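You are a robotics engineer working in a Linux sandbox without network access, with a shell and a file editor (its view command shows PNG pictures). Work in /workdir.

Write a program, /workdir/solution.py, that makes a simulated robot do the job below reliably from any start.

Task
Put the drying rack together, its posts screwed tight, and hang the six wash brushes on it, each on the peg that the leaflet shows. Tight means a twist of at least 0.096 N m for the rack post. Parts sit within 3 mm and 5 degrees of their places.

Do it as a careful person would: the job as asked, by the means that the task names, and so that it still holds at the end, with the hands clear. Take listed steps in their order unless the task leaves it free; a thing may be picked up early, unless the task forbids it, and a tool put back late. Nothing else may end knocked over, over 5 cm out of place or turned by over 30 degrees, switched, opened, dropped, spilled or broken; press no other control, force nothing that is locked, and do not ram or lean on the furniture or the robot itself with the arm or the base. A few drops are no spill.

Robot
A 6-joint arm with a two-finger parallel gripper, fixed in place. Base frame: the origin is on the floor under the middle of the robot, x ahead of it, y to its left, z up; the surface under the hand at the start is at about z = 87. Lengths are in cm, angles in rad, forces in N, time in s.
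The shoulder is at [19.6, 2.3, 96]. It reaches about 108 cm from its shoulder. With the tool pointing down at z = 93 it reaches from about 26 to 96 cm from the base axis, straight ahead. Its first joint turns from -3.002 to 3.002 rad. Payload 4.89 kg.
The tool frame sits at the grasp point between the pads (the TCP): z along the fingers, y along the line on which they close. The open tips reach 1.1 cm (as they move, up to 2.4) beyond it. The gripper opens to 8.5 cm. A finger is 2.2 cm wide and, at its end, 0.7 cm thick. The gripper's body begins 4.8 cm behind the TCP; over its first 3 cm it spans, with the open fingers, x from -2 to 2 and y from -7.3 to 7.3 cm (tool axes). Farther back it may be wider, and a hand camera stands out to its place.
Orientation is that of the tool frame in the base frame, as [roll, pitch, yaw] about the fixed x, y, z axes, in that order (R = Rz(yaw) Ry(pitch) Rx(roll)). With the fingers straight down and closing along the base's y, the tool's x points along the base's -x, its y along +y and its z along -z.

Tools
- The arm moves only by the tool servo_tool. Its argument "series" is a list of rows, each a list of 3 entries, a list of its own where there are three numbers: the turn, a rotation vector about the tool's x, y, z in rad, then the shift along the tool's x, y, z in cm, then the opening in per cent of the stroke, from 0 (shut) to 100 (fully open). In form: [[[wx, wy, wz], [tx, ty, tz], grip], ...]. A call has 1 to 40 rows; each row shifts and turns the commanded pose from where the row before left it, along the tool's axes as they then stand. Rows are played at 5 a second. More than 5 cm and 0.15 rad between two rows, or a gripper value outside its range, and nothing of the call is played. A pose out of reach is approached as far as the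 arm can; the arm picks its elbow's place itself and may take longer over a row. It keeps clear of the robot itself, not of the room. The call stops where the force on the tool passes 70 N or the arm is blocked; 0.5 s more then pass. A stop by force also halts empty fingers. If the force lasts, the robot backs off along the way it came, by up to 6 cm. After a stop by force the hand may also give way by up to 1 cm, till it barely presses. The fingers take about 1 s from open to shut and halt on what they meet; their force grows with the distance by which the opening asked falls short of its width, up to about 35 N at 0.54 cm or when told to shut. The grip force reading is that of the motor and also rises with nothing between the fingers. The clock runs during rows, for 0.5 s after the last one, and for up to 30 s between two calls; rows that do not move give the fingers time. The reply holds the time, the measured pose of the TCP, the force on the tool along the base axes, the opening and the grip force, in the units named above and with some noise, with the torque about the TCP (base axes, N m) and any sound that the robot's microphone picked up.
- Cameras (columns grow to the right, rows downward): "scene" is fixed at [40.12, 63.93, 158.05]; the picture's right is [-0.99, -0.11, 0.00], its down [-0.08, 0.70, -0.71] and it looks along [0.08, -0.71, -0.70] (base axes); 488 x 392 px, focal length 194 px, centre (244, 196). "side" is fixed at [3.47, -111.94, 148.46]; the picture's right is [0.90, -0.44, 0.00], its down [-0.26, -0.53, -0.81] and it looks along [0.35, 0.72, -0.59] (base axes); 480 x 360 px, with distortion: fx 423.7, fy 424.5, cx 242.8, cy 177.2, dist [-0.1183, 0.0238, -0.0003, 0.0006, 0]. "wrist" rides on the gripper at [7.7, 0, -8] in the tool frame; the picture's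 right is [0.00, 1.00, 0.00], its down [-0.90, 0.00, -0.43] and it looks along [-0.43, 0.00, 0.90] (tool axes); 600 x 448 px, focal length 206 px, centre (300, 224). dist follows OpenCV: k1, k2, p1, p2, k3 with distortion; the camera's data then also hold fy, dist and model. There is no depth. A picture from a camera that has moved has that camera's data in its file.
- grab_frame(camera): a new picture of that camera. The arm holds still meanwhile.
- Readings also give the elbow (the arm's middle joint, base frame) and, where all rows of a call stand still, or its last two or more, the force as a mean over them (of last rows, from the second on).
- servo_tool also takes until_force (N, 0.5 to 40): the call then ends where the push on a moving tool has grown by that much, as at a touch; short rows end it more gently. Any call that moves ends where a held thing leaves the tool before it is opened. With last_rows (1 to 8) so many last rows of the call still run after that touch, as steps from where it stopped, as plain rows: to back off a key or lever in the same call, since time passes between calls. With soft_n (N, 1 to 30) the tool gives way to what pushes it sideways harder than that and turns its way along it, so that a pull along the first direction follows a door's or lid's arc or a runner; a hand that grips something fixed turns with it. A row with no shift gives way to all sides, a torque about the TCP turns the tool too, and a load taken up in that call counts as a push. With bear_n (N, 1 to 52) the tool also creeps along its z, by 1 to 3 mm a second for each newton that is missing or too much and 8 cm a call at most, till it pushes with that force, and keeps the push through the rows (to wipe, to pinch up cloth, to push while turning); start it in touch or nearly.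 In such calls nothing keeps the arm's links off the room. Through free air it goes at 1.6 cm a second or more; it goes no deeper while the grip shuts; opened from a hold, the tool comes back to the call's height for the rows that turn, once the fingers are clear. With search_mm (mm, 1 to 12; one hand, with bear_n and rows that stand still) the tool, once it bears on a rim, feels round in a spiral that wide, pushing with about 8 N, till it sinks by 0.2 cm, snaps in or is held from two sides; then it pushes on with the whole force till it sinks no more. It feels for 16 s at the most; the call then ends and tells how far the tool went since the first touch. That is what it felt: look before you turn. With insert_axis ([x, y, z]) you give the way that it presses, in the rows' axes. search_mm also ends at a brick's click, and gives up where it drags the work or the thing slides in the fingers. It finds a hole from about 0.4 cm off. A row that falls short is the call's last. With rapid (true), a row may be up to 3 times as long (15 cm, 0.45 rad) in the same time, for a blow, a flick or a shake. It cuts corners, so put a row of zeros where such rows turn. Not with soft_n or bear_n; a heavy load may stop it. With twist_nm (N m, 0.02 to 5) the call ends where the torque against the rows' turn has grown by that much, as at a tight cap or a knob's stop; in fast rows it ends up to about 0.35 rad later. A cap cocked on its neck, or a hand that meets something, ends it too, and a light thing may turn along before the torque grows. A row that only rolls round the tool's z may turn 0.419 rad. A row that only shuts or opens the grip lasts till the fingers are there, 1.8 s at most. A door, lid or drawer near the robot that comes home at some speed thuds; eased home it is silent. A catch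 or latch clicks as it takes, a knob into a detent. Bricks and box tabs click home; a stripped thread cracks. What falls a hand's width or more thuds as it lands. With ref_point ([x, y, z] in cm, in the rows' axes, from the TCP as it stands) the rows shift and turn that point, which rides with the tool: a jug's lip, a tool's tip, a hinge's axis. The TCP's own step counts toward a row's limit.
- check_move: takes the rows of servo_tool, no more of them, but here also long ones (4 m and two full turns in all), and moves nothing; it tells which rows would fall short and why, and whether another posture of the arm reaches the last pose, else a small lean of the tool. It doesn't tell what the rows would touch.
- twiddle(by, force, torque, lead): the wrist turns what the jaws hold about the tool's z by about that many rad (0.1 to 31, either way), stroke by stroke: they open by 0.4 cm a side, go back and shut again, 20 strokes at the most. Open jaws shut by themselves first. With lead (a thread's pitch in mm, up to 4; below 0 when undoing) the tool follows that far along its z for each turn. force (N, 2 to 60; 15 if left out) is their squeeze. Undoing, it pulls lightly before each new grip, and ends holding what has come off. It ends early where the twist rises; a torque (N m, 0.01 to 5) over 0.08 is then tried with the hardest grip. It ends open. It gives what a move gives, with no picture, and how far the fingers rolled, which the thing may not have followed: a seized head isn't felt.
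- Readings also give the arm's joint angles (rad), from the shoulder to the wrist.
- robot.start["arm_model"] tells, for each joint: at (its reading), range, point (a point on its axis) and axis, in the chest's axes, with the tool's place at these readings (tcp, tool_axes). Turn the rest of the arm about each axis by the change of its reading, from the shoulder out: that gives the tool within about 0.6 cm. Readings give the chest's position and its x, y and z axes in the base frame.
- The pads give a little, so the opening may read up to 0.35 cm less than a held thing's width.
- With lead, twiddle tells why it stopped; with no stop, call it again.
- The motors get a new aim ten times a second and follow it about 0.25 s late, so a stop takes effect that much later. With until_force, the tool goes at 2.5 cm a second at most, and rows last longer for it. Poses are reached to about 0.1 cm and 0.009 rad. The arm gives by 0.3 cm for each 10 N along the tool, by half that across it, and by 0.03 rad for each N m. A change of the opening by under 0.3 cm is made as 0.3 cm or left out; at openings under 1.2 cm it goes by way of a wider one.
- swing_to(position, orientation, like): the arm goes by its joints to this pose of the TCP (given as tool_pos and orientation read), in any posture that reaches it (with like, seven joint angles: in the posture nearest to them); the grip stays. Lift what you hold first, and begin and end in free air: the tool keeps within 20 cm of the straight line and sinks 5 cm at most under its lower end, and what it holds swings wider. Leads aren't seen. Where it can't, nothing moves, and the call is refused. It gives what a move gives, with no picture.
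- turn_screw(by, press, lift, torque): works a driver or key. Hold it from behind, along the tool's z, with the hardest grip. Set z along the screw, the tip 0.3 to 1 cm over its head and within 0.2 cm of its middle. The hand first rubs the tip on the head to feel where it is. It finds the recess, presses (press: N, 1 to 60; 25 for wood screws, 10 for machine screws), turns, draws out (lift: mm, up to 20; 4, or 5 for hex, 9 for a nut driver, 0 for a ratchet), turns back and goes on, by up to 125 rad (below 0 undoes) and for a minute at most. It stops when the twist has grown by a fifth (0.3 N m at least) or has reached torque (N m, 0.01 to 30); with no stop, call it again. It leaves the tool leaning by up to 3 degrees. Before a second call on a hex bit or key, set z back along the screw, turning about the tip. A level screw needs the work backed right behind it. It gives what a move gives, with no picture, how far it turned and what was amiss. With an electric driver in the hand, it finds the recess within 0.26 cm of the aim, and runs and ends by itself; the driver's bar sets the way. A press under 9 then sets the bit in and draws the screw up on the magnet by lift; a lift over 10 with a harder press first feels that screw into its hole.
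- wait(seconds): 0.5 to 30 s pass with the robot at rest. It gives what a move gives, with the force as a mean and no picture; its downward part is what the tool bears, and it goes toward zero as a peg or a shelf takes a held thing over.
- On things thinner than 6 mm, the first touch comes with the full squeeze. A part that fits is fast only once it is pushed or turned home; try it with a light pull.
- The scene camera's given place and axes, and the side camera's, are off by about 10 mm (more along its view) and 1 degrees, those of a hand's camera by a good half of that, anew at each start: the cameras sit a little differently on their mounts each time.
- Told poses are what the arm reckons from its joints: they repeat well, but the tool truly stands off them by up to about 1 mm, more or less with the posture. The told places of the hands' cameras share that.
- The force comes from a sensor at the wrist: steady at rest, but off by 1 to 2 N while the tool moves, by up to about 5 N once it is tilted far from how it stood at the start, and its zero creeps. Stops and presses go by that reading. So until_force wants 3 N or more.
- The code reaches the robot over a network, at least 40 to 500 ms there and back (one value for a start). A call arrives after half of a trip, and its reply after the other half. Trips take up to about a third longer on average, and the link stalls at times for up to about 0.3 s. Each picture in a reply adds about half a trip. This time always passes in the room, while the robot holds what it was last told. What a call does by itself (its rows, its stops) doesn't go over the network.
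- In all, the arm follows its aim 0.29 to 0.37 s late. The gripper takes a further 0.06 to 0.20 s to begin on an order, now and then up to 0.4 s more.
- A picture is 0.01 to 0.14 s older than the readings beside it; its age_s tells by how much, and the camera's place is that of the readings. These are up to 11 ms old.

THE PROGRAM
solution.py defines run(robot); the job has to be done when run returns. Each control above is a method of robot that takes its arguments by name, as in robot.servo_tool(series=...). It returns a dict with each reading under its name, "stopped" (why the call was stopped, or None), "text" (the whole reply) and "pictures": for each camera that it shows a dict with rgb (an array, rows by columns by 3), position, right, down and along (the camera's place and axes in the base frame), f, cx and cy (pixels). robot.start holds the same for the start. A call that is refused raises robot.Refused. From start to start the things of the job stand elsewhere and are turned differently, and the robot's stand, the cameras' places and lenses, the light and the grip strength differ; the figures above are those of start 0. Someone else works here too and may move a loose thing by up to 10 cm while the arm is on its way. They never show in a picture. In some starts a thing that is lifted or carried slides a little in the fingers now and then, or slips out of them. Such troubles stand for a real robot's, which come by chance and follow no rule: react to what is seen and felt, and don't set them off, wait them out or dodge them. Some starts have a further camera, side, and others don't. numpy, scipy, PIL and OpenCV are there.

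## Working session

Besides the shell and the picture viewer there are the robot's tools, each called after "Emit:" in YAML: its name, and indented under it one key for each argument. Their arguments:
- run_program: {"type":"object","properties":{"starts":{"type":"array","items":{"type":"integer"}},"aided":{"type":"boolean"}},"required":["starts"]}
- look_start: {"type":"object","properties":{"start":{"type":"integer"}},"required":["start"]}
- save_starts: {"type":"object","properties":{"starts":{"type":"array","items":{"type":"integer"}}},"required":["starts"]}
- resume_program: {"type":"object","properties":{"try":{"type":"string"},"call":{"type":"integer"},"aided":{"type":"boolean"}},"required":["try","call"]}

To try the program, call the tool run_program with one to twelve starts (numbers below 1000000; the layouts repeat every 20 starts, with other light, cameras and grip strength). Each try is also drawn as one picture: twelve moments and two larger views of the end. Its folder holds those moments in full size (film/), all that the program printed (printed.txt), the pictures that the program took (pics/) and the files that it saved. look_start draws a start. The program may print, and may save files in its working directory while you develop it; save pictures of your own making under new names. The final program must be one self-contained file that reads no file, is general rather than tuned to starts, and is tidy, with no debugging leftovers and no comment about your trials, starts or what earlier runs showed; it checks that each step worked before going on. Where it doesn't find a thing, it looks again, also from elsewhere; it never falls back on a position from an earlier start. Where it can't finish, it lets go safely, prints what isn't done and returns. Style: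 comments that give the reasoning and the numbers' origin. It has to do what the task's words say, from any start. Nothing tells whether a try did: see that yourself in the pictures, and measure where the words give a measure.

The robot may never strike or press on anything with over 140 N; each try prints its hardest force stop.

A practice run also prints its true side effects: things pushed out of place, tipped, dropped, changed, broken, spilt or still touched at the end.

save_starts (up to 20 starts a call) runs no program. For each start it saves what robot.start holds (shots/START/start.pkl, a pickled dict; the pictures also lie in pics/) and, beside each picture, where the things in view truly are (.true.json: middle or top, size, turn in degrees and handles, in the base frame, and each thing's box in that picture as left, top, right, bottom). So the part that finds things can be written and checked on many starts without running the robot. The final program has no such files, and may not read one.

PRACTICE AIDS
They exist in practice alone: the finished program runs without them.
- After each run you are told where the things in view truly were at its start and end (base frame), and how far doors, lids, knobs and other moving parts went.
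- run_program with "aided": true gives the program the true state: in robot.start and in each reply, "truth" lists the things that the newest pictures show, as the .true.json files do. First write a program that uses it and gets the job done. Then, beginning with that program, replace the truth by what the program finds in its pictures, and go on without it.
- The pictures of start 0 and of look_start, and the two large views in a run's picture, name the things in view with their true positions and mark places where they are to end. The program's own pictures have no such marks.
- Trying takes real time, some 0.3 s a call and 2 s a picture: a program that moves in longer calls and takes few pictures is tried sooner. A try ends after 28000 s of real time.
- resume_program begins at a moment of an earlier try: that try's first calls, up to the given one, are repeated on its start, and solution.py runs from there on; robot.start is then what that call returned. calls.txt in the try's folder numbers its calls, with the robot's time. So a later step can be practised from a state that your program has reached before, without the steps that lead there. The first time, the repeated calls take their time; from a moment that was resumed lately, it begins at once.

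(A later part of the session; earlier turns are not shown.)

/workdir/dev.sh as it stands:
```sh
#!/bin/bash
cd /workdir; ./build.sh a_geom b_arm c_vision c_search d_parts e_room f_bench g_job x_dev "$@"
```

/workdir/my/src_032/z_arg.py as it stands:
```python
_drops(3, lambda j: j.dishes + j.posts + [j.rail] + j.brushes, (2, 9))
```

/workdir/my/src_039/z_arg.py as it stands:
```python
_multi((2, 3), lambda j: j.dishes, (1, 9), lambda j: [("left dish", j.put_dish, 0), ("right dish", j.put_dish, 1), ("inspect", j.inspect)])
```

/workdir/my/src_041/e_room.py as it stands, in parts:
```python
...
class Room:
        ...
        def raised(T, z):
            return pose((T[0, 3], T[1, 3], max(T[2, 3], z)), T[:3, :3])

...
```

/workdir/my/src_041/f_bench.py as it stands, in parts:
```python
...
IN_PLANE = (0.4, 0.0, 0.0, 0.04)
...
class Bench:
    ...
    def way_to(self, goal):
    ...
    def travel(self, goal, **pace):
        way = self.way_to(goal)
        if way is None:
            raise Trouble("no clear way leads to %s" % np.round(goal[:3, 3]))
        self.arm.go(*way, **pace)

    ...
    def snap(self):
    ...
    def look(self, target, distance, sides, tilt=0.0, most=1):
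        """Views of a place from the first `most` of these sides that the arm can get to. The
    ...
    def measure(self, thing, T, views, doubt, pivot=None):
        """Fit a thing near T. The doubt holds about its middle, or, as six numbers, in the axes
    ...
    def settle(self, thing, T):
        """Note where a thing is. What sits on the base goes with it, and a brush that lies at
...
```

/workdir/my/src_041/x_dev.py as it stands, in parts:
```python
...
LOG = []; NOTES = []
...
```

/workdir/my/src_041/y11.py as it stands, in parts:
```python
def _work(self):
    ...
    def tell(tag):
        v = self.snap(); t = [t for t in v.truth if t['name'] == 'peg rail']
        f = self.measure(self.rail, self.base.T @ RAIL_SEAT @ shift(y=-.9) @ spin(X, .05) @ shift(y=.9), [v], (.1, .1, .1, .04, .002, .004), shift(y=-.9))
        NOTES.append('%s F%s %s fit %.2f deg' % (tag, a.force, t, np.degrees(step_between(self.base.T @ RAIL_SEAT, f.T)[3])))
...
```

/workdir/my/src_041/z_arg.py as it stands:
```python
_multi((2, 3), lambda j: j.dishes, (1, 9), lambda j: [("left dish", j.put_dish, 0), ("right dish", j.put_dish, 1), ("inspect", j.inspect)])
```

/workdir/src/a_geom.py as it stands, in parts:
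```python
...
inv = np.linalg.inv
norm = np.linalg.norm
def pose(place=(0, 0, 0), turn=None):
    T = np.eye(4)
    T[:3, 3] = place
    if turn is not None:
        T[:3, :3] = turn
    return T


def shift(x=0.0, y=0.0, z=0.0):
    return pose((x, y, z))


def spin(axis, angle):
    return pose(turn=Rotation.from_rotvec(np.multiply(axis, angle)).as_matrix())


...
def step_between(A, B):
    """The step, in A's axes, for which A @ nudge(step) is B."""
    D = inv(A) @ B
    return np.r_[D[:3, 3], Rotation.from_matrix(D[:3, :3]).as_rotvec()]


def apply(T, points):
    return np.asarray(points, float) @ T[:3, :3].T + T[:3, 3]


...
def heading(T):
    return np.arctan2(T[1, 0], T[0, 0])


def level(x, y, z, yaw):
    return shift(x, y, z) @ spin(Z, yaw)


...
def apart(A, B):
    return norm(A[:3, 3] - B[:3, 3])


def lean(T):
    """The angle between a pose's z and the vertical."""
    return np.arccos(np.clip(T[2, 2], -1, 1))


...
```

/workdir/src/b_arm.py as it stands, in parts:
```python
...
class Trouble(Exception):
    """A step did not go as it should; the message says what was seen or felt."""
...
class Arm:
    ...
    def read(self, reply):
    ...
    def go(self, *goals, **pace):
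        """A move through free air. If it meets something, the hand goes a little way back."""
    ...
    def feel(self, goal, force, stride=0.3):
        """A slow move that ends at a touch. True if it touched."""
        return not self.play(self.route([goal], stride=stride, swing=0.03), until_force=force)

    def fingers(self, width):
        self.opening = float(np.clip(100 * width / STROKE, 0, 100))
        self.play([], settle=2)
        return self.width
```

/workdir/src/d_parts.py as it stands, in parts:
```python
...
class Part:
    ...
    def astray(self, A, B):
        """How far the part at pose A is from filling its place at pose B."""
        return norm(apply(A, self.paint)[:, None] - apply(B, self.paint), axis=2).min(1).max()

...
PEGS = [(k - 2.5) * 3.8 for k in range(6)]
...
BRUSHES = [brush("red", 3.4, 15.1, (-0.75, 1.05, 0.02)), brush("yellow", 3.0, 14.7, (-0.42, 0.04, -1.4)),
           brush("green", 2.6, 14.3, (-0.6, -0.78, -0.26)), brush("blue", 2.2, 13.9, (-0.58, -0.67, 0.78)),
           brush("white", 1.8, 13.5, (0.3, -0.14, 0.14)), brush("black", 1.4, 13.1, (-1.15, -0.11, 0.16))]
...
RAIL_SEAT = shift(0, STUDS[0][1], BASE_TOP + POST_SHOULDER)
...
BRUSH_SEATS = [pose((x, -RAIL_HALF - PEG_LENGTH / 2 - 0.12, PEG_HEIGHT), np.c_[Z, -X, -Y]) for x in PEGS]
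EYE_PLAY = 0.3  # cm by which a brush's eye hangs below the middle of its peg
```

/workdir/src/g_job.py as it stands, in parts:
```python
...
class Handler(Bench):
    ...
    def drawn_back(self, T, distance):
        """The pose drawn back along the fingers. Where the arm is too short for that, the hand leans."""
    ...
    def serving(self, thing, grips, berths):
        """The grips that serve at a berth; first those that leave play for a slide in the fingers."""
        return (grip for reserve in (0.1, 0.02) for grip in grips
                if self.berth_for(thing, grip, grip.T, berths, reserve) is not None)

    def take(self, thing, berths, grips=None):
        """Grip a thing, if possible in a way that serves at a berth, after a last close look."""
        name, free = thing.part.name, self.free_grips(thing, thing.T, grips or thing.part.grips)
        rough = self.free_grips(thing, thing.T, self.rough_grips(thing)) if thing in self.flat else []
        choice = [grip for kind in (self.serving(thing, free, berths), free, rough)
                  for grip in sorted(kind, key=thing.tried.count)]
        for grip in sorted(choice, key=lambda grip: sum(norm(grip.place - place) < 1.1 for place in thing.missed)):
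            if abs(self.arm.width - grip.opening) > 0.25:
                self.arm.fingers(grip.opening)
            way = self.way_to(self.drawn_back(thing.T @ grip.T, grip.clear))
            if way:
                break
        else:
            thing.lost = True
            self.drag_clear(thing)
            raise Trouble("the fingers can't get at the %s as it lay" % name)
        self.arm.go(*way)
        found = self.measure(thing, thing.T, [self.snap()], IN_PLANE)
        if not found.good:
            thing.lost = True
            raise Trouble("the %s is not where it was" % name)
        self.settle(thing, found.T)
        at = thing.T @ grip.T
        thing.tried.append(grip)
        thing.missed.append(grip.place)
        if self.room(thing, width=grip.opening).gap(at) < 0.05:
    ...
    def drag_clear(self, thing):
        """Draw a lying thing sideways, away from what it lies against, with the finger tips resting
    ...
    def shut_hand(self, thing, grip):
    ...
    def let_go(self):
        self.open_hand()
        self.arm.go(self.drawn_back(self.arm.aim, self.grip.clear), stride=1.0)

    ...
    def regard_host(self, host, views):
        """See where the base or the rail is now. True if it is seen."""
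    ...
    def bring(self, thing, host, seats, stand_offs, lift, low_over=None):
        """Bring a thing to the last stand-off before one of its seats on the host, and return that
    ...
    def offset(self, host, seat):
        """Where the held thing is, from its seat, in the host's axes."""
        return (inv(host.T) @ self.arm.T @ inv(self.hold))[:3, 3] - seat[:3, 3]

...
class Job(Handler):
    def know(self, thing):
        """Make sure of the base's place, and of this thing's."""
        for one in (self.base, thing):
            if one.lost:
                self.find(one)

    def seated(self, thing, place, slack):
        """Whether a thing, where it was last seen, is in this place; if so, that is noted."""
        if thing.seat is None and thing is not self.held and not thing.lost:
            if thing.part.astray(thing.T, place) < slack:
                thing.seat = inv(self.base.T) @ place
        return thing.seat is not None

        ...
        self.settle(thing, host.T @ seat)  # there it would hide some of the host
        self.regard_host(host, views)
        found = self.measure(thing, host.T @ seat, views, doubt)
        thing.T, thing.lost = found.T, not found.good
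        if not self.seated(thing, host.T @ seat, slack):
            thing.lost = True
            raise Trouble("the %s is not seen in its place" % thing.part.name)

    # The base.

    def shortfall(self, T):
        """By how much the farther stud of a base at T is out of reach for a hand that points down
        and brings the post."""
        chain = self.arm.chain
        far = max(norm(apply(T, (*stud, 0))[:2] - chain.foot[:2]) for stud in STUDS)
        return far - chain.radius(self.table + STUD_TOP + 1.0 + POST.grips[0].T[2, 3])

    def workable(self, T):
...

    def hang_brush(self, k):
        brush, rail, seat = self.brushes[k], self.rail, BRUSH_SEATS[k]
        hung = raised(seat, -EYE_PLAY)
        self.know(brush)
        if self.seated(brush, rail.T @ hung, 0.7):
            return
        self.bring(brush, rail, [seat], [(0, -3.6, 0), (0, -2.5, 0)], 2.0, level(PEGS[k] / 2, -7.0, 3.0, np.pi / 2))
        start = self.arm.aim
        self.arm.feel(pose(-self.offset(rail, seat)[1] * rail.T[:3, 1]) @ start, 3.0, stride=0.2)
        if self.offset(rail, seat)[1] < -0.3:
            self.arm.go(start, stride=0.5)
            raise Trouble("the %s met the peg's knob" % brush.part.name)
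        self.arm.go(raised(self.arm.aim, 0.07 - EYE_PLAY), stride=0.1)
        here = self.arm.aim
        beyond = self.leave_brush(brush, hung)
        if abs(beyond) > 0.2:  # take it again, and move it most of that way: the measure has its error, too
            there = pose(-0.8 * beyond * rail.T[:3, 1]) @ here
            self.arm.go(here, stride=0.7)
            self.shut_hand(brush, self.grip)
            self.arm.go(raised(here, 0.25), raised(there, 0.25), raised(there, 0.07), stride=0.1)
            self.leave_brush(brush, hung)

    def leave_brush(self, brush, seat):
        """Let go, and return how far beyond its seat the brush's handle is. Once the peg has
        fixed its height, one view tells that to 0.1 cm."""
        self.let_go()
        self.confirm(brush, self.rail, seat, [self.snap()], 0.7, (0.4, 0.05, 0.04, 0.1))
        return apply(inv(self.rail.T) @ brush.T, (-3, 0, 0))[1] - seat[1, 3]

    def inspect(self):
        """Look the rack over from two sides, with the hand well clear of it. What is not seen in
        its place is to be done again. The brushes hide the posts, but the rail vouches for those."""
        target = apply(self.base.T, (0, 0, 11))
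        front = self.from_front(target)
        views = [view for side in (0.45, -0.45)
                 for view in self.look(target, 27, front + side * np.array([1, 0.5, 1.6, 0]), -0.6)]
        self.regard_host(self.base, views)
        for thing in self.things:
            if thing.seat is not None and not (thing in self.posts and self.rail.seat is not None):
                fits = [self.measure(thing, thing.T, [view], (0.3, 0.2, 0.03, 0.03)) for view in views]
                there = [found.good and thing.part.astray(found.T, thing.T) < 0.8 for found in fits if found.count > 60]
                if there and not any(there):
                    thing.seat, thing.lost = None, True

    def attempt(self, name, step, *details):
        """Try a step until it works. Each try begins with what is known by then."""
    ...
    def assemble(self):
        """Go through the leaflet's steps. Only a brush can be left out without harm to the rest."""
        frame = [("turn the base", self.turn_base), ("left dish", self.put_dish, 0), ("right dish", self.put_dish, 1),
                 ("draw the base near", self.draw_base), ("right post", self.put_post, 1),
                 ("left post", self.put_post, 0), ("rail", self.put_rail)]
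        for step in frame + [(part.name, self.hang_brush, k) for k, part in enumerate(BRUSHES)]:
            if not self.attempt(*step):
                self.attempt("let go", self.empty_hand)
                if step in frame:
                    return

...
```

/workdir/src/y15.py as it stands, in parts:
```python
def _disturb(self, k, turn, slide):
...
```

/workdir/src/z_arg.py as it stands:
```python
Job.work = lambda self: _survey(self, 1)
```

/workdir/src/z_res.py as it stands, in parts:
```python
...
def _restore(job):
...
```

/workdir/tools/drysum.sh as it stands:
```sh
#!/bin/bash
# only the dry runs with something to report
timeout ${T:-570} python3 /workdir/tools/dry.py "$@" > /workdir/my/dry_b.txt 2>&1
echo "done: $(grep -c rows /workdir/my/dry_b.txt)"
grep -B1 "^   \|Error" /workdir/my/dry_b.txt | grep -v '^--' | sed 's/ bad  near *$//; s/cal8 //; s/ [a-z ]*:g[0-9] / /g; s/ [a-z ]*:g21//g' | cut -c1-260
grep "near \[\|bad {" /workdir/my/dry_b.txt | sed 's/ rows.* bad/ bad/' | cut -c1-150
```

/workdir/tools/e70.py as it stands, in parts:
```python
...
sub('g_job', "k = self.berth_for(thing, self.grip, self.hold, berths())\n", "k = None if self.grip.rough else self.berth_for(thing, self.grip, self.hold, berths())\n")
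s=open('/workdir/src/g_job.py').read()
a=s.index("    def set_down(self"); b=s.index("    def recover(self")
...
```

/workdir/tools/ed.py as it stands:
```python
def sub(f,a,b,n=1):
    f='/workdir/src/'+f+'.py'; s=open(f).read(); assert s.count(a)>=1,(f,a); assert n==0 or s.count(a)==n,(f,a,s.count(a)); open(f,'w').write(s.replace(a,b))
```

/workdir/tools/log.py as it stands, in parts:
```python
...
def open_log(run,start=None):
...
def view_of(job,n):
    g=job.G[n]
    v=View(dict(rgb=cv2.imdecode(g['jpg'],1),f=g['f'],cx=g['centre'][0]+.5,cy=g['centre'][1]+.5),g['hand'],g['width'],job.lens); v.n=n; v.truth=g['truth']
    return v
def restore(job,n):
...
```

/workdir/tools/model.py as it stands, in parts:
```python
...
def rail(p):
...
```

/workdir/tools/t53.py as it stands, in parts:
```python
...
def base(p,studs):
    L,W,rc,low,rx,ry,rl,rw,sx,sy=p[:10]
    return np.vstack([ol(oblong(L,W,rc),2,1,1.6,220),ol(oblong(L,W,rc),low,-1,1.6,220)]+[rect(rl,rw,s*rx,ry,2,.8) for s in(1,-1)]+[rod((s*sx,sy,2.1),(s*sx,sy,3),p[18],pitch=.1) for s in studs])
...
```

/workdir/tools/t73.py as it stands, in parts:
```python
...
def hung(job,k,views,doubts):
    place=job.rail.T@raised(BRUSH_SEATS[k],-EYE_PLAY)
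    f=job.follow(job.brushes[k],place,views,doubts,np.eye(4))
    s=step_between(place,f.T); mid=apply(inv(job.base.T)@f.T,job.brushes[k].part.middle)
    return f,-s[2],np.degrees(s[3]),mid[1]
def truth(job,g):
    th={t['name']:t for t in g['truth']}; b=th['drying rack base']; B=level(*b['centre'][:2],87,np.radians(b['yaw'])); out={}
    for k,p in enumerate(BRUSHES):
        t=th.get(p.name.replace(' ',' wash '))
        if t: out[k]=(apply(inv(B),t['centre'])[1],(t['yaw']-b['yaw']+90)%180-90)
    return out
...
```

```bash
cd /workdir/tools && cat > t75.py <<'EOF'
from t73 import *
import time
D=[(0.05,0.06,0.3,0.1,0.04,0.02),(0.08,0.08,1.2,0.3,0.1,0.04)]
rows=[]
for run in sys.argv[1:]:
    job=open_log(run); n=len(job.G); restore(job,n-1); views=[view_of(job,m) for m in (n-2,n-1)]
    if any(b.seat is None for b in job.brushes): continue
    job.regard_host(job.base,views); job.regard_host(job.rail,views); out=[]
    for k in range(6):
        f,y,t,my=hung(job,k,views,D); job.brushes[k].T=f.T
        s=step_between(job.rail.T@raised(BRUSH_SEATS[k],-EYE_PLAY),f.T)
        up=np.degrees(step_between(job.base.T@RAIL_SEAT@raised(BRUSH_SEATS[k],-EYE_PLAY),f.T)[4])
        out.append((f.score,-s[2],*np.degrees(s[3:]),up,my+.35))
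    out=np.array(out); rows.append(out)
    print(run[-3:],'tip %.1f'%np.degrees(lean(job.rail.T)),'s',out[:,0].min().round(2),'eye',out[:,1],'turn',out[:,2].round(0),'tilt',out[:,3].round(0),'mid',out[:,6].round(1),flush=True)
r=np.vstack(rows); print(r.mean(0),r.std(0),np.abs(r).max(0))
EOF
python3 t75.py $(cd ../runs; ls -d 0{2[0-4],3[3-9],40}_start3[01]* 2>/dev/null) 2>&1 | tr -s ' '; python3 t75.py 045 | tr -s ' '
```

```text
300 tip 1.5 s 0.51 eye [0.01 0.22 0.13 0.36 0.17 0.03] turn [-7. -5. -3. 1. 3. 3.] tilt [0. 1. 0. 1. 1. 1.] mid [-0. 0.2 0.1 0.3 0.1 -0.1]
302 tip 1.4 s 0.68 eye [-0.01 0.05 0.25 -0.01 0.1 -0.13] turn [-3. -3. -3. 2. 3. 3.] tilt [0. 0. 1. 1. 1. 0.] mid [ 0. 0.1 0.2 0. 0.1 -0.1]
303 tip 2.8 s 0.58 eye [0.18 0.14 0.22 0.29 0.27 0.08] turn [-0. 3. -5. 1. -2. 8.] tilt [1. 1. 1. 1. 1. 0.] mid [0.3 0.2 0.3 0.4 0.4 0.2]
304 tip 1.8 s 0.62 eye [-0.01 0.15 0.02 -0.06 0.08 -0.11] turn [-3. -4. -1. 0. 2. 5.] tilt [ 1. 0. 0. 0. 0. -0.] mid [0.1 0.3 0.2 0.1 0.2 0.1]
305 tip 3.5 s 0.52 eye [ 0.04 -0.01 0.3 0.22 0.28 0.23] turn [-3. -6. -8. 3. -3. 1.] tilt [ 3. 2. 1. 1. 1. -0.] mid [0. 0.1 0.4 0.3 0.4 0.5]
306 tip 1.3 s 0.62 eye [ 0.04 0.02 0.07 0.01 0.11 -0.08] turn [-2. 0. -1. 0. 2. 6.] tilt [0. 0. 0. 0. 0. 0.] mid [ 0.1 0.1 0.1 0. 0.1 -0.1]
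307 tip 1.7 s 0.56 eye [-0.01 0.02 0.24 0.26 0.2 0.14] turn [-6. -1. -4. 3. -0. 2.] tilt [0. 1. 1. 1. 1. 1.] mid [0.1 0. 0.2 0.3 0.2 0.2]
308 tip 2.9 s 0.52 eye [-0.09 0.1 0.28 -0.06 0.14 0.14] turn [-6. -1. -5. -1. -1. 4.] tilt [0. 1. 0. 1. 0. 0.] mid [0.1 0.2 0.5 0.1 0.3 0.3]
309 tip 1.7 s 0.61 eye [-0.07 0.11 0.18 0.23 0.07 0.17] turn [-4. 1. 0. 1. 1. 6.] tilt [ 0. 1. 0. 0. 0. -0.] mid [0. 0.1 0.2 0.3 0.1 0.3]
310 tip 1.2 s 0.7 eye [ 0. 0.18 0.13 0.12 0.19 -0.01] turn [-3. -3. -0. 4. 3. 4.] tilt [0. 1. 0. 1. 0. 0.] mid [-0.1 0. 0. -0. 0.1 -0.1]
311 tip 1.1 s 0.6 eye [ 0.17 0.2 0.11 0.09 0.18 -0.01] turn [-2. 0. -4. 1. -0. 7.] tilt [ 1. 1. 1. 0. 0. -0.] mid [0.1 0.2 0.1 0.1 0.2 0. ]
312 tip 2.5 s 0.61 eye [ 0.05 0.32 0.02 0.19 0.15 -0.11] turn [-4. -1. -6. 1. 1. 8.] tilt [1. 1. 0. 1. 1. 0.] mid [0.1 0.4 0.2 0.3 0.3 0. ]
313 tip 3.1 s 0.69 eye [0.01 0.01 0.09 0.14 0.06 0.02] turn [-4. -2. -3. 0. 1. 3.] tilt [0. 1. 1. 1. 0. 1.] mid [0.3 0.1 0.3 0.3 0.3 0.2]
314 tip 2.2 s 0.64 eye [-0.09 0.13 -0.08 0.02 0.06 0.01] turn [-1. -2. 1. 1. 1. 4.] tilt [0. 1. 0. 0. 0. 0.] mid [-0.1 0.1 -0.1 0. 0. -0. ]
315 tip 1.2 s 0.65 eye [-0.04 -0.07 0.11 -0.04 -0.09 -0.11] turn [ 0. -2. 0. 1. 1. 3.] tilt [ 0. 0. -0. 0. 1. 0.] mid [ 0.1 -0. 0.2 0. -0.1 -0.1]
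316 tip 1.0 s 0.6 eye [-0.24 0.01 -0.04 0.05 0.08 -0.04] turn [-5. 1. 1. 2. -0. 4.] tilt [ 0. 1. 0. 1. 1. -1.] mid [-0.2 -0. -0. 0. 0. 0. ]
318 tip 1.6 s 0.63 eye [-0.02 -0.02 -0.07 0.05 0.08 -0.03] turn [-2. -1. -2. 3. 1. 3.] tilt [1. 1. 1. 1. 1. 0.] mid [ 0. 0. -0. 0.1 0.1 0. ]
319 tip 1.4 s 0.66 eye [-0.07 -0.13 0.05 0.07 0.03 -0.1 ] turn [-2. -3. -0. 1. 2. 3.] tilt [1. 1. 0. 1. 1. 0.] mid [-0.1 -0.2 0. 0. -0. -0.1]
[ 0.66 0.07 -0.11 0.52 0.06 -1.36 0.11] [0.07 0.12 3.19 0.41 0.57 0.65 0.14] [0.78 0.36 8.5 2.63 1.58 3.54 0.47]
045 tip 4.6 s 0.64 eye [ 0.43 0.4 -0.03 0.9 0.35 0.28] turn [-19. 15. 13. -5. 9. 16.] tilt [6. 6. 5. 2. 1. 5.] mid [ 0. -0. -0.4 0.9 0.5 -0. ]
[ 0.7 0.39 5.09 4.34 -0.43 -0.22 0.18] [ 0.04 0.27 12.74 1.89 1.31 1.9 0.42] [ 0.75 0.9 18.58 6.2 1.92 3.15 0.95]
```

```bash
cd /workdir/tools && cat > t76.py <<'EOF'
from t73 import *
D=[(0.05,0.06,0.3,0.1,0.04,0.02),(0.08,0.08,1.2,0.3,0.1,0.04)]
job=open_log('045'); tr={}
for g in job.G[6:]: tr.update(truth(job,g))
for k in range(6):
    row='%s true y %.2f turn %5.1f |'%(BRUSHES[k].name[:3],*tr[k])
    for ns in ([6+k],[6+k,12,13],list(range(max(6,5+k),min(12,8+k)))):
        restore(job,ns[-1]); views=[view_of(job,m) for m in ns]; job.regard_host(job.rail,views)
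        f,y,t,my=hung(job,k,views,D); s=step_between(job.rail.T@raised(BRUSH_SEATS[k],-EYE_PLAY),f.T)
        row+=' s%.2f n%d dy %5.2f dt %5.1f tilt %4.1f|'%(f.score,f.count,my-tr[k][0],t-tr[k][1],np.degrees(s[4]))
    print(row)
rows=[]
for run in sys.argv[1:]:
    job=open_log(run); out=[]
    for k in range(6):
        n=[m for m,g in enumerate(job.G) if g['state'][7+k][2] is not None]
        if not n: break
        v=restore(job,n[0]-1); job.brushes[k].lost=False; job.regard_host(job.rail,[v])
        f,y,t,my=hung(job,k,[v],D); s=step_between(job.rail.T@raised(BRUSH_SEATS[k],-EYE_PLAY),f.T)
        out.append((f.score,-s[2],*np.degrees(s[3:]),my+.35))
    else:
        out=np.array(out); rows.append(out)
        print(run[-3:],'s',out[:,0].min().round(2),'eye',out[:,1],'turn',out[:,2].round(0),'tilt',out[:,3].round(0),flush=True)
r=np.vstack(rows); print(r.mean(0),r.std(0),np.abs(r).max(0))
EOF
python3 t76.py $(cd ../runs; ls -d 0{2[0-4],3[3-9],40}_start3[01]* 2>/dev/null) 2>&1 | tr -s ' '
```

```text
red true y -0.11 turn -15.0 | s0.76 n190 dy -0.10 dt 1.2 tilt 6.3| s0.66 n741 dy -0.11 dt -1.9 tilt 5.4| s0.71 n353 dy -0.13 dt -0.0 tilt 6.0|
yel true y -0.20 turn 14.0 | s0.78 n197 dy -0.15 dt -1.7 tilt 5.9| s0.69 n632 dy -0.07 dt 0.5 tilt 5.6| s0.73 n480 dy -0.10 dt 0.9 tilt 6.1|
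gre true y -0.60 turn 13.0 | s0.77 n193 dy -0.03 dt -0.6 tilt 5.6| s0.63 n684 dy -0.01 dt -5.1 tilt 4.3| s0.68 n472 dy -0.01 dt -4.0 tilt 4.7|
blu true y 0.72 turn -10.0 | s0.76 n191 dy -0.05 dt -0.4 tilt 1.9| s0.63 n582 dy -0.01 dt 3.3 tilt 2.0| s0.73 n473 dy -0.08 dt -0.9 tilt 1.4|
whi true y 0.20 turn 9.0 | s0.79 n191 dy -0.10 dt 0.4 tilt 1.3| s0.63 n645 dy 0.01 dt -4.3 tilt 1.2| s0.75 n444 dy -0.11 dt 0.4 tilt 1.2|
bla true y -0.29 turn 13.0 | s0.48 n201 dy 0.19 dt -11.7 tilt 0.8| s0.64 n572 dy 0.06 dt 2.8 tilt 4.8| s0.57 n317 dy 0.10 dt -9.4 tilt 3.1|
300 s 0.57 eye [-0.07 0.14 0.13 0.27 -0.01 0.11] turn [ 1. -0. -0. 0. -2. 2.] tilt [1. 1. 1. 1. 0. 1.]
302 s 0.79 eye [ 0.08 0.1 0.26 0.04 0.04 -0.02] turn [-0. -0. 1. -0. -1. -1.] tilt [0. 0. 1. 0. 0. 0.]
303 s 0.7 eye [ 0.18 0.06 0.13 0.21 -0.05 0.04] turn [-2. -0. -4. -1. 0. -2.] tilt [ 0. 1. 1. 1. -0. 0.]
304 s 0.71 eye [-0.04 0.18 0.03 -0.02 0.04 0.06] turn [-1. 0. -1. -3. 0. -1.] tilt [-0. 0. 0. 0. 0. 0.]
305 s 0.62 eye [ 0.02 -0.02 0.25 0.12 -0.04 -0.09] turn [ 0. -2. 1. -0. 1. 1.] tilt [ 0. -0. 1. 1. 1. 2.]
306 s 0.72 eye [ 0.03 0.08 0.1 0.07 0.08 -0.02] turn [ 0. 0. -1. -1. 2. -1.] tilt [ 0. 0. 1. 1. -0. -0.]
307 s 0.61 eye [0.09 0.01 0.23 0.23 0. 0.24] turn [ 1. 0. 1. -1. 0. 3.] tilt [ 1. 1. 1. 1. -0. 1.]
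308 s 0.61 eye [-0.13 0.05 0.26 -0.03 0.13 0.31] turn [-1. -2. -0. -1. 1. 4.] tilt [-1. 0. 1. 1. 1. 2.]
309 s 0.78 eye [ 0.05 0.07 0.2 0.25 -0.05 0.24] turn [ 0. 0. -0. -1. -0. 0.] tilt [0. 1. 1. 1. 0. 0.]
310 s 0.77 eye [-0. 0.05 0.21 0.16 0.19 0.07] turn [ 0. -1. -0. 2. -4. -0.] tilt [-0. -1. 1. 1. 0. 0.]
311 s 0.7 eye [0.07 0. 0.19 0.12 0.06 0.08] turn [-2. 1. -1. -0. -1. -2.] tilt [ 0. 1. 1. 1. -0. 0.]
312 s 0.56 eye [-0.05 0.15 0.09 0.23 0.07 0.01] turn [ 1. 1. 0. -0. -0. -1.] tilt [ 0. 1. 1. 1. -0. -0.]
313 s 0.74 eye [-0.1 0. 0.07 0.12 -0. 0.02] turn [-0. -1. -1. 0. 1. -1.] tilt [-0. 0. 1. 1. 0. 0.]
314 s 0.71 eye [-0.03 0.19 -0.06 0.09 -0.02 0.06] turn [ 1. -1. 1. 1. 1. -2.] tilt [ 1. 1. 0. 0. 0. -0.]
315 s 0.74 eye [ 0.08 0.02 0.13 0.02 -0.1 0.05] turn [ 0. 0. -1. -0. 2. 0.] tilt [1. 0. 0. 0. 1. 1.]
316 s 0.66 eye [-0.11 0.06 0.09 0.12 -0.03 0.16] turn [-1. -1. 1. 0. 2. -2.] tilt [0. 1. 1. 1. 0. 1.]
318 s 0.75 eye [-0.08 0.07 -0.05 0.02 -0. 0.06] turn [-0. -1. -1. -2. -0. -2.] tilt [-0. 1. 1. -0. 0. 0.]
319 s 0.7 eye [-0.09 -0.04 0.08 0.09 -0.01 -0.01] turn [-0. -0. -0. -0. -0. -1.] tilt [ 0. 1. 0. 0. -0. 0.]
[ 0.75 0.07 -0.28 0.47 -0.13 -0.08] [0.07 0.1 1.25 0.46 0.71 0.14] [0.86 0.31 4.44 1.71 1.97 0.4 ]
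```

```bash
cd /workdir/tools && cat > t77.py <<'EOF'
from t73 import *
job=open_log(sys.argv[1])
for n,g in enumerate(job.G):
    th={t['name']:t for t in g['truth']}
    v=restore(job,n); job.regard_host(job.rail,[v])
    r=th.get('peg rail'); print(n,{k:r[k] for k in r if k not in('box','name')} if n in(0,13) else r['centre'],'tip %.1f'%np.degrees(lean(job.rail.T)),[th[p.name.replace(' ',' wash ')]['centre'][2] for p in BRUSHES if p.name.replace(' ',' wash ') in th])
EOF
python3 t77.py 045
```

```text
0 {'centre': [47.1, -63.5, 106.6], 'size': [23.0, 5.5, 1.6], 'yaw': -84.0, 'tilt': 2, 'foot_top_z': [105.7, 107.5]} tip 2.4 [99.6, 99.8, 100.0, 100.2, 100.4, 100.6]
1 [47.1, -63.5, 106.6] tip 2.9 [99.6, 99.8, 100.0, 100.2, 100.4, 100.6]
2 [47.1, -63.5, 106.6] tip 3.2 [99.6, 99.8, 100.0, 100.2, 100.4, 100.6]
3 [47.1, -63.5, 106.6] tip 3.9 [99.6, 99.8, 100.0, 100.1, 100.3, 100.5]
4 [47.1, -63.5, 106.6] tip 4.3 [99.6, 99.8, 99.9, 100.2, 100.3, 100.5]
5 [47.1, -63.5, 106.6] tip 4.3 [99.6, 99.8, 99.9, 100.2, 100.4, 100.5]
6 [47.1, -63.5, 106.6] tip 4.6 [99.6, 99.8, 99.9, 100.2, 100.4, 100.6]
7 [47.1, -63.5, 106.6] tip 4.5 [99.6, 99.8, 99.9, 100.2, 100.4, 100.6]
8 [47.1, -63.5, 106.6] tip 4.6 [99.6, 99.8, 99.9, 100.2, 100.4, 100.6]
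9 [47.1, -63.5, 106.6] tip 4.7 [99.6, 99.8, 99.9, 100.2, 100.4, 100.6]
10 [47.1, -63.5, 106.6] tip 4.6 [99.6, 99.8, 99.9, 100.2, 100.4, 100.6]
11 [47.1, -63.5, 106.6] tip 4.7 [99.6, 99.8, 99.9, 100.2, 100.4, 100.6]
12 [47.1, -63.5, 106.6] tip 4.7 [99.6, 99.8, 99.9, 100.2, 100.4, 100.6]
13 {'centre': [47.1, -63.5, 106.6], 'size': [23.0, 5.5, 1.6], 'yaw': -84.0, 'tilt': 4, 'foot_top_z': [105.6, 107.6]} tip 4.1 [99.6, 99.8, 99.9, 100.2, 100.4, 100.6]
```

```bash
cd /workdir/tools && cat > t78.py <<'EOF'
from t73 import *
job=open_log('045'); tr={}
for g in job.G[6:]: tr.update(truth(job,g))
ims=[]
for k in (5,0):
    v=restore(job,6+k); job.regard_host(job.rail,[v]); place=job.rail.T@raised(BRUSH_SEATS[k],-EYE_PLAY); print(tr[k])
    up=level(*place[:3,3],heading(job.base.T))@pose(turn=BRUSH_SEATS[k][:3,:3])
    for name,P in (('rail',place),('plumb',up)):
      for d in [(0.05,0.06,0.3,0.1,0.04,0.02),(0.05,0.06,0.7,0.25,0.06,0.03),(0.08,0.08,1.2,0.3,0.1,0.04)]:
        for turn in (0,.2,-.2):
            f=job.measure(job.brushes[k],P@spin(X,turn),[v],d,np.eye(4)); s=step_between(place,f.T)
            print(k,name,d[2],turn,'%.2f %d'%(f.score,f.hits),s[:3],np.degrees(s[3:]).round(1)) if k==5 or turn==0 else 0
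EOF
python3 t78.py
```

```text
(np.float64(-0.2864022279581633), 13.0)
5 rail 0.3 0 0.48 126 [ 0.01 -0.05 -0.14] [ 1.3  0.8 -1.2]
5 rail 0.3 0.2 0.44 98 [ 0.01  0.01 -0.04] [11.5  0.9 -1. ]
5 rail 0.3 -0.2 0.54 119 [ 0.   -0.14 -0.29] [-10.1   2.9  -1.3]
5 rail 0.7 0 0.56 115 [ 0.   -0.05 -0.33] [14.5  2.7 -1.7]
5 rail 0.7 0.2 0.70 120 [ 0.02 -0.03 -0.26] [17.5  4.7 -2.1]
5 rail 0.7 -0.2 0.59 123 [-0.03 -0.14 -0.35] [-8.5  4.8 -1.3]
5 rail 1.2 0 0.71 120 [-0.03 -0.05 -0.34] [14.2  5.2 -2.1]
5 rail 1.2 0.2 0.70 119 [ 0.01 -0.04 -0.27] [17.   4.8 -2.1]
5 rail 1.2 -0.2 0.60 145 [-0.05 -0.13 -0.41] [-4.3  5.1 -1.6]
5 plumb 0.3 0 0.66 130 [-0.03 -0.07 -0.44] [ 7.6  5.7 -1.9]
5 plumb 0.3 0.2 0.60 108 [ 0.   -0.01 -0.22] [13.6  4.8 -1.8]
5 plumb 0.3 -0.2 0.63 143 [-0.04 -0.15 -0.36] [-5.4  5.6 -1.6]
5 plumb 0.7 0 0.72 123 [-0.03 -0.04 -0.32] [16.3  5.1 -2.2]
5 plumb 0.7 0.2 0.72 121 [-0.01 -0.04 -0.29] [17.9  4.9 -2.2]
5 plumb 0.7 -0.2 0.63 145 [-0.06 -0.13 -0.39] [-4.4  5.8 -1.6]
5 plumb 1.2 0 0.67 123 [-0.04 -0.05 -0.45] [11.1  5.8 -2.1]
5 plumb 1.2 0.2 0.73 122 [-0.03 -0.04 -0.32] [19.   4.9 -2.4]
5 plumb 1.2 -0.2 0.64 145 [-0.08 -0.12 -0.41] [-0.8  5.8 -1.8]
(np.float64(-0.11140653018916424), -15.0)
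0 rail 0.3 0 0.43 140 [0.   0.04 0.01] [ 0.9 -2.  -0.1]
0 rail 0.7 0 0.62 138 [ 0.01  0.04 -0.3 ] [-12.3   5.2   1.1]
0 rail 1.2 0 0.76 149 [-0.03  0.07 -0.55] [-13.8   6.3   1.4]
0 plumb 0.3 0 0.53 122 [-0.01  0.   -0.04] [-9.8  3.4  0.5]
0 plumb 0.7 0 0.76 148 [-0.03  0.07 -0.55] [-13.9   6.3   1.5]
0 plumb 1.2 0 0.76 149 [-0.05  0.07 -0.58] [-13.8   6.4   1.5]
```

```bash
cd /workdir/tools && cat > t79.py <<'EOF'
from t73 import *
from multiprocessing import Pool
def variants(job,k,v):
    job.regard_host(job.rail,[v]); place=job.rail.T@raised(BRUSH_SEATS[k],-EYE_PLAY); b=job.brushes[k]
    up=level(*place[:3,3],heading(job.base.T))@pose(turn=BRUSH_SEATS[k][:3,:3])
    m=lambda P,d: job.measure(b,P,[v],d,np.eye(4))
    n,w,a,a2=m(place,(0.05,0.06,0.4,0.1,0.04,0.02)),m(place,(0.08,0.08,1.2,0.3,0.1,0.04)),m(up,(0.06,0.07,0.9,0.25,0.06,0.035)),m(up,(0.06,0.07,1.2,0.3,0.06,0.035))
    return [(f.score,-apply(inv(place)@f.T,(-3,0,0))[2],np.degrees(step_between(place,f.T)[3])) for f in (n,w if w.score>n.score+.08 else n,w,a,a2)]
def one(run):
    job=open_log(run); out=[]
    for k in range(6):
        n=[m for m,g in enumerate(job.G) if g['state'][7+k][2] is not None]
        if not n: return []
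        v=restore(job,n[0]-1); job.brushes[k].lost=False; out.append(variants(job,k,v))
    return out
if __name__=='__main__':
    job=open_log('045'); tr={}
    for g in job.G[6:]: tr.update(truth(job,g))
    for k in range(6): print(k,np.round(tr[k],2),np.array(variants(job,k,restore(job,6+k))).ravel())
    with Pool(2) as p: r=np.array(sum(p.map(one,sys.argv[1:]),[]))
    for i,name in enumerate(('narrow','best','wide','plumb.9','plumb1.2')): print(name,'min s %.2f'%r[:,i,0].min(),r[:,i].mean(0),r[:,i].std(0),np.sort(np.abs(r[:,i,1]))[-4:],np.sort(np.abs(r[:,i,2]))[-4:])
EOF
python3 t79.py $(cd ../runs; ls -d 0{2[0-4],3[3-9],40}_start3[01]* 2>/dev/null) 2>&1 | tr -s ' '
```

```text
0 [ -0.11 -15. ] [ 0.48 -0.18 -7.64 0.76 0.21 -13.76 0.76 0.21 -13.76 0.76 0.23 -13.8 0.76 0.24 -13.76]
1 [-0.2 14. ] [ 0.62 0.48 10.1 0.78 0.05 12.34 0.78 0.05 12.34 0.78 0.14 12.46 0.78 0.11 12.3 ]
2 [-0.6 13. ] [ 0.55 0.07 6.86 0.77 -0.33 12.4 0.77 -0.33 12.4 0.77 -0.33 12.01 0.77 -0.33 11.99]
3 [ 0.72 -10. ] [ 0.5 0.5 -5.91 0.76 0.8 -10.43 0.76 0.8 -10.43 0.76 0.85 -10.51 0.76 0.86 -10.83]
4 [0.2 9. ] [ 0.79 0.27 9.49 0.79 0.27 9.49 0.78 0.26 10.61 0.78 0.29 10.51 0.78 0.29 10.53]
5 [-0.29 13. ] [ 0.56 0.2 8.54 0.71 0.06 14.21 0.71 0.06 14.21 0.67 0.12 14.14 0.67 0.12 14.27]
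narrow min s 0.56 [ 0.75 0.04 -0.37] [0.07 0.09 1.42] [0.21 0.22 0.23 0.25] [3.67 3.7 3.87 4.38]
best min s 0.56 [ 0.75 0.04 -0.34] [0.07 0.09 1.42] [0.21 0.22 0.23 0.25] [3.67 3.7 3.87 4.38]
wide min s 0.57 [ 0.75 0.07 -0.52] [0.07 0.11 2. ] [0.29 0.32 0.32 0.35] [5.35 5.8 7.07 8.65]
plumb.9 min s 0.52 [ 0.75 0.06 -0.16] [0.07 0.13 2.03] [0.3 0.3 0.38 0.69] [4.66 6.01 6.46 9.5 ]
plumb1.2 min s 0.52 [ 0.75 0.06 -0.09] [0.07 0.15 2.02] [0.29 0.29 0.69 0.88] [5.01 5.29 6.73 8.65]
```

```bash
cd /workdir/tools && python3 - <<'EOF'
from ed import sub
sub('g_job', '''    def take(self, thing, berths, grips=None):
''', '''    def approach(self, T, grips):
        """Bring the open hand before a thing at T, for the first of these grips that a way leads to."""
        for grip in grips:
            if abs(self.arm.width - grip.opening) > 0.25:
                self.arm.fingers(grip.opening)
            way = self.way_to(self.drawn_back(T @ grip.T, grip.clear))
            if way:
                self.arm.go(*way)
                return grip
        return None

    def take(self, thing, berths, grips=None):
''')
sub('g_job', '''        for grip in sorted(choice, key=lambda grip: sum(norm(grip.place - place) < 1.1 for place in thing.missed)):
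            if abs(self.arm.width - grip.opening) > 0.25:
                self.arm.fingers(grip.opening)
            way = self.way_to(self.drawn_back(thing.T @ grip.T, grip.clear))
            if way:
                break
        else:
            thing.lost = True
            self.drag_clear(thing)
            raise Trouble("the fingers can't get at the %s as it lay" % name)
        self.arm.go(*way)
''', '''        choice.sort(key=lambda grip: sum(norm(grip.place - place) < 1.1 for place in thing.missed))
        grip = self.approach(thing.T, choice)
        if grip is None:
            thing.lost = True
            self.drag_clear(thing)
            raise Trouble("the fingers can't get at the %s as it lay" % name)
''')
s=open('/workdir/src/g_job.py').read()
a=s.index('    def hang_brush(self, k):'); b=s.index('    def inspect(self):')
s=s[:a]+'''    def hang_brush(self, k):
        brush, rail, seat = self.brushes[k], self.rail, BRUSH_SEATS[k]
        self.know(brush)
        if brush.seat is not None:
            return
        if not self.held and apart(brush.T, rail.T @ seat) < 1.7:  # somewhere along its peg
            place = rail.T @ raised(seat, -EYE_PLAY)
            grip = self.approach(place, self.serving(brush, brush.part.grips, [[place]]))
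            if grip is None:
                raise Trouble("the hand can't get before the %s" % brush.part.name)
            return self.square_brush(k, grip, 0.3)
        self.bring(brush, rail, [seat], [(0, -3.6, 0), (0, -2.5, 0)], 2.0, level(PEGS[k] / 2, -7.0, 3.0, np.pi / 2))
        start = self.arm.aim
        self.arm.feel(pose(-self.offset(rail, seat)[1] * rail.T[:3, 1]) @ start, 3.0, stride=0.2)
        if self.offset(rail, seat)[1] < -0.3:
            self.arm.go(start, stride=0.5)
            raise Trouble("the %s met the peg's knob" % brush.part.name)
        self.arm.go(raised(self.arm.aim, 0.07 - EYE_PLAY), stride=0.1)
        self.let_go()
        self.square_brush(k, self.grip, 0.2)

    def regard_hung(self, brush, seat):
        """By how much a brush on its peg has slid to the front, and turned. As the peg fixes its
        height, a view from just before it tells these to 0.1 cm and 0.025 rad."""
        view = self.snap()
        self.settle(brush, self.rail.T @ seat)
        self.regard_host(self.rail, [view])
        place, doubts = self.rail.T @ seat, [(0.05, 0.06, 0.4, 0.1, 0.04, 0.02), (0.08, 0.08, 1.2, 0.3, 0.1, 0.04)]
        near, far = (self.measure(brush, place, [view], doubt, np.eye(4)) for doubt in doubts)
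        found = far if far.score > near.score + 0.08 else near
        brush.T, brush.lost = found.T, not found.good
        if brush.lost:
            raise Trouble("the %s is not seen on its peg" % brush.part.name)
        return apply(inv(place) @ found.T, (-3, 0, 0))[2], step_between(place, found.T)[3]

    def square_brush(self, k, grip, slack):
        """If a brush has slid or turned on its peg, take it again, which turns it square, and move
        it most of the way back: the measure has its error, too. The hand stands before it."""
        brush, seat = self.brushes[k], raised(BRUSH_SEATS[k], -EYE_PLAY)
        slid, turned = self.regard_hung(brush, seat)
        if abs(slid) > slack or abs(turned) > 0.07:
            here, there = (self.rail.T @ seat @ shift(z=share * slid) @ grip.T for share in (1.0, 0.2))
            self.arm.go(here, stride=0.7)
            self.shut_hand(brush, grip)
            self.arm.go(raised(here, 0.25), raised(there, 0.25), raised(there, 0.07), stride=0.1)
            self.let_go()
            slid, turned = self.regard_hung(brush, seat)
        if abs(slid) > 0.35 or abs(turned) > 0.09:
            raise Trouble("the %s does not hang square" % brush.part.name)
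        brush.seat = inv(self.base.T) @ self.rail.T @ seat

    def check_brush(self, k):
        """A brush that slips from the fingers can strike those that hang, so each gets a second look."""
        self.brushes[k].seat = None
        self.hang_brush(k)

'''+s[b:]
open('/workdir/src/g_job.py','w').write(s)
sub('g_job', '''        for step in frame + [(part.name, self.hang_brush, k) for k, part in enumerate(BRUSHES)]:
''', '''        brushes = [(part.name, self.hang_brush, k) for k, part in enumerate(BRUSHES)]
        for step in frame + brushes + [(name, self.check_brush, k) for name, _, k in brushes[::-1]]:
''')
EOF
grep -n "confirm(" /workdir/src/g_job.py
```

```text
293:    def confirm(self, thing, host, seat, views, slack, doubt=IN_PLANE):
409:        self.confirm(dish, self.base, seat, [self.snap()], 0.3)
427:        self.confirm(post, self.base, seat, views, 0.3, (0.4, 0, 0, 0))
456:        self.confirm(rail, self.base, seat, [self.snap()], 0.3)
```

```bash
cd /workdir/tools && python3 - <<'EOF'
from ed import sub
s=open('/workdir/src/g_job.py').read()
a=s.index('    def seated(self, thing, place, slack):'); b=s.index('    # The base.\n')
s=s[:a]+'''    def seated(self, thing, seat):
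        """Whether a thing, where it was last seen, is within the task's 3 mm of a seat on the base."""
        if thing.seat is None and thing is not self.held and not thing.lost:
            if thing.part.astray(thing.T, self.base.T @ seat) < 0.3:
                thing.seat = seat
        return thing.seat is not None

    def confirm(self, thing, seat, views, doubt=IN_PLANE):
        """Check in these views that a thing that was just let go is on its seat on the base."""
        self.settle(thing, self.base.T @ seat)  # there it would hide some of the base
        self.regard_host(self.base, views)
        found = self.measure(thing, self.base.T @ seat, views, doubt)
        thing.T, thing.lost = found.T, not found.good
        if not self.seated(thing, seat):
            thing.lost = True
            raise Trouble("the %s is not seen in its place" % thing.part.name)

'''+s[b:]
for n in ('dish','post','rail'):
    assert 'self.seated(%s, self.base.T @ seat, 0.3)'%n in s
    s=s.replace('self.seated(%s, self.base.T @ seat, 0.3)'%n,'self.seated(%s, seat)'%n)
s=s.replace('self.confirm(dish, self.base, seat, [self.snap()], 0.3)','self.confirm(dish, seat, [self.snap()])')
s=s.replace('self.confirm(rail, self.base, seat, [self.snap()], 0.3)','self.confirm(rail, seat, [self.snap()])')
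s=s.replace('self.confirm(post, self.base, seat, views, 0.3, (0.4, 0, 0, 0))','self.confirm(post, seat, views, (0.4, 0, 0, 0))')
open('/workdir/src/g_job.py','w').write(s)
EOF
cd /workdir; grep -n "seated(\|confirm(" src/*.py; T=570 tools/drysum.sh $(seq 0 19)
```

```text
src/g_job.py:286:    def seated(self, thing, seat):
src/g_job.py:293:    def confirm(self, thing, seat, views, doubt=IN_PLANE):
src/g_job.py:299:        if not self.seated(thing, seat):
src/g_job.py:403:        if self.seated(dish, seat):
src/g_job.py:409:        self.confirm(dish, seat, [self.snap()])
src/g_job.py:414:        if post.tight and self.seated(post, seat):
src/g_job.py:427:        self.confirm(post, seat, views, (0.4, 0, 0, 0))
src/g_job.py:447:        if self.seated(rail, seat):
src/g_job.py:456:        self.confirm(rail, seat, [self.snap()])
done: 20
7 rows 1451 cpu 13 short -0.6 base->[-3.  -4.5] -0.00 gree:g2 gree:g4
   green brush: the green brush has to be taken another way x1
12 bad  near ['lid 1.7 red brush']
17 bad  near ['lid 0.9 black brush']
```

```bash
cd /workdir && cat >> src/y15.py <<'EOF'
def _mend(self, seed, far=0.9):
    _restore(self); rng = np.random.default_rng(seed)
    for k in range(6): _disturb(self, k, rng.choice([-1, 1]) * rng.uniform(0.03, 0.33), rng.uniform(-far, far))
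    self.travel(raised(self.drawn_back(self.arm.aim, 4), 3)); self.snap()
    print('TRUTH', [(t['name'][:3], t['centre'], t['yaw']) for t in LOG[-1]['truth'] or [] if 'wash' in t['name']])
    NOTES.append(str([(t['name'][:3], t['yaw']) for t in LOG[-1]['truth'] or [] if 'wash' in t['name']]))
    self.assemble(); self.attempt("inspect", self.inspect)
    NOTES.append('missing %s' % [t.part.name for t in self.things if t.seat is None])
    NOTES.append(str([(t['name'], t.get('tilt')) for t in LOG[-1]['truth'] or [] if 'rail' in t['name'] or 'wash' in t['name']]))
EOF
echo 'Job.work = lambda self: _mend(self, 1)' > src/z_arg.py && ./dev.sh z_res y15 z_arg
```

```text
(no output)
```

Emit:
resume_program:
  try: "040_start314"
  call: 251
  aided: true

```text
start 314: the program ran to its end; ended at 897 s after 104 calls; force stops 0; side effects: none; picture: runs/046_start314/film.png
truly, at the start (base frame, cm): drying rack base middle [47.6, -65.2, 88.6], turned -85.0 degrees; drip dish middle [35.9, -55.6, 87.8], turned -91.0 degrees; drip dish middle [37.2, -68.4, 87.8], turned -90.0 degrees; peg rail middle [28.0, -63.4, 87.8], turned -91.0 degrees; red wash brush middle [31.5, -35.2, 88.5], turned -100.0 degrees; yellow wash brush middle [33.9, -23.2, 88.5], turned -100.0 degrees; green wash brush middle [30.4, -43.4, 88.5], turned -100.0 degrees; blue wash brush middle [33.5, -27.3, 88.5], turned -100.0 degrees; white wash brush middle [31.5, -39.4, 88.5], turned -100.0 degrees; black wash brush middle [33.2, -31.4, 88.5], turned -100.0 degrees; rack post middle [45.0, -37.0, 97.6], turned -90.0 degrees; rack post middle [45.1, -43.4, 97.6], turned -90.0 degrees; lid middle [62.0, -29.0, 103.7], turned -180.0 degrees; post holder middle [45.0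, -40.2, 88.1], turned -90.0 degrees; glass storage jar middle [62.0, -29.0, 95.2], turned -180.0 degrees; brush rest middle [33.0, -33.4, 87.6], turned -100.0 degrees
truly, at the end (base frame, cm): drying rack base middle [46.2, -63.6, 88.6], turned -84.0 degrees; drip dish middle [43.9, -58.0, 89.1], turned -84.0 degrees; drip dish middle [45.1, -69.5, 89.1], turned -84.0 degrees; peg rail middle [47.1, -63.4, 106.6], turned -84.0 degrees; red wash brush middle [45.2, -54.0, 99.6], turned -84.0 degrees; yellow wash brush middle [45.9, -57.9, 99.8], turned -87.0 degrees; green wash brush middle [46.2, -61.6, 99.9], turned -88.0 degrees; blue wash brush middle [46.5, -65.4, 100.1], turned -85.0 degrees; white wash brush middle [47.0, -69.1, 100.3], turned -86.0 degrees; black wash brush middle [46.8, -73.0, 100.6], turned -69.0 degrees; rack post middle [47.9, -55.7, 98.4], turned 96.0 degrees; rack post middle [49.4, -70.9, 98.4], turned 96.0 degrees; drying rack leaflet middle [67.1, -61.6, 100.3], turned -90.0 degrees; dropper middle [40.0, -83.0, 87.7], turned -160.0 degrees; post holder middle [45.0, -40.2, 88.1], turned -90.0 degrees; brush rest middle [33.0, -33.4, 87.6], turned -100.0 degrees
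truly, parts that move: art cupboard drawer slides from 0 (shut) to 445 (open) mm: 0 at the start, 0 to 0 on the way, 0 at the end
6]
      fit black brush v[20] s0.49 l0.64 n203 step [ 0.1    0.006 -0.087 -0.012  0.005 -0.007] mid [ 47.208 -73.007 100.718]
      fit black brush v[21] s0.52 l0.58 n252 step [-0.073  0.147  0.087  0.035  0.032  0.027] mid [ 46.901 -73.091 100.524]
                                                                                                                                                                                                                                                                                                                                                                                                                                                                                                                                                                                                                                                                                                                                                                                                                                                                                                                                                                                                                                                                                                                                                                                                                                                                                                                                                                                                                                                                                                                                                                                                                                                                                                                                                                                                                                                                                                                                                                            
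[('red', -100.0), ('yel', -68.0), ('gre', -69.0), ('blu', -94.0), ('whi', -74.0), ('bla', -69.0)]
#92 red brush: the red brush does not hang square
missing ['base', 'holder']
[('peg rail', 5), ('red wash brush', 2), ('yellow wash brush', 2), ('green wash brush', 3), ('blue wash brush', 3), ('white wash brush', 3), ('black wash brush', 2)]
cpu 12
```

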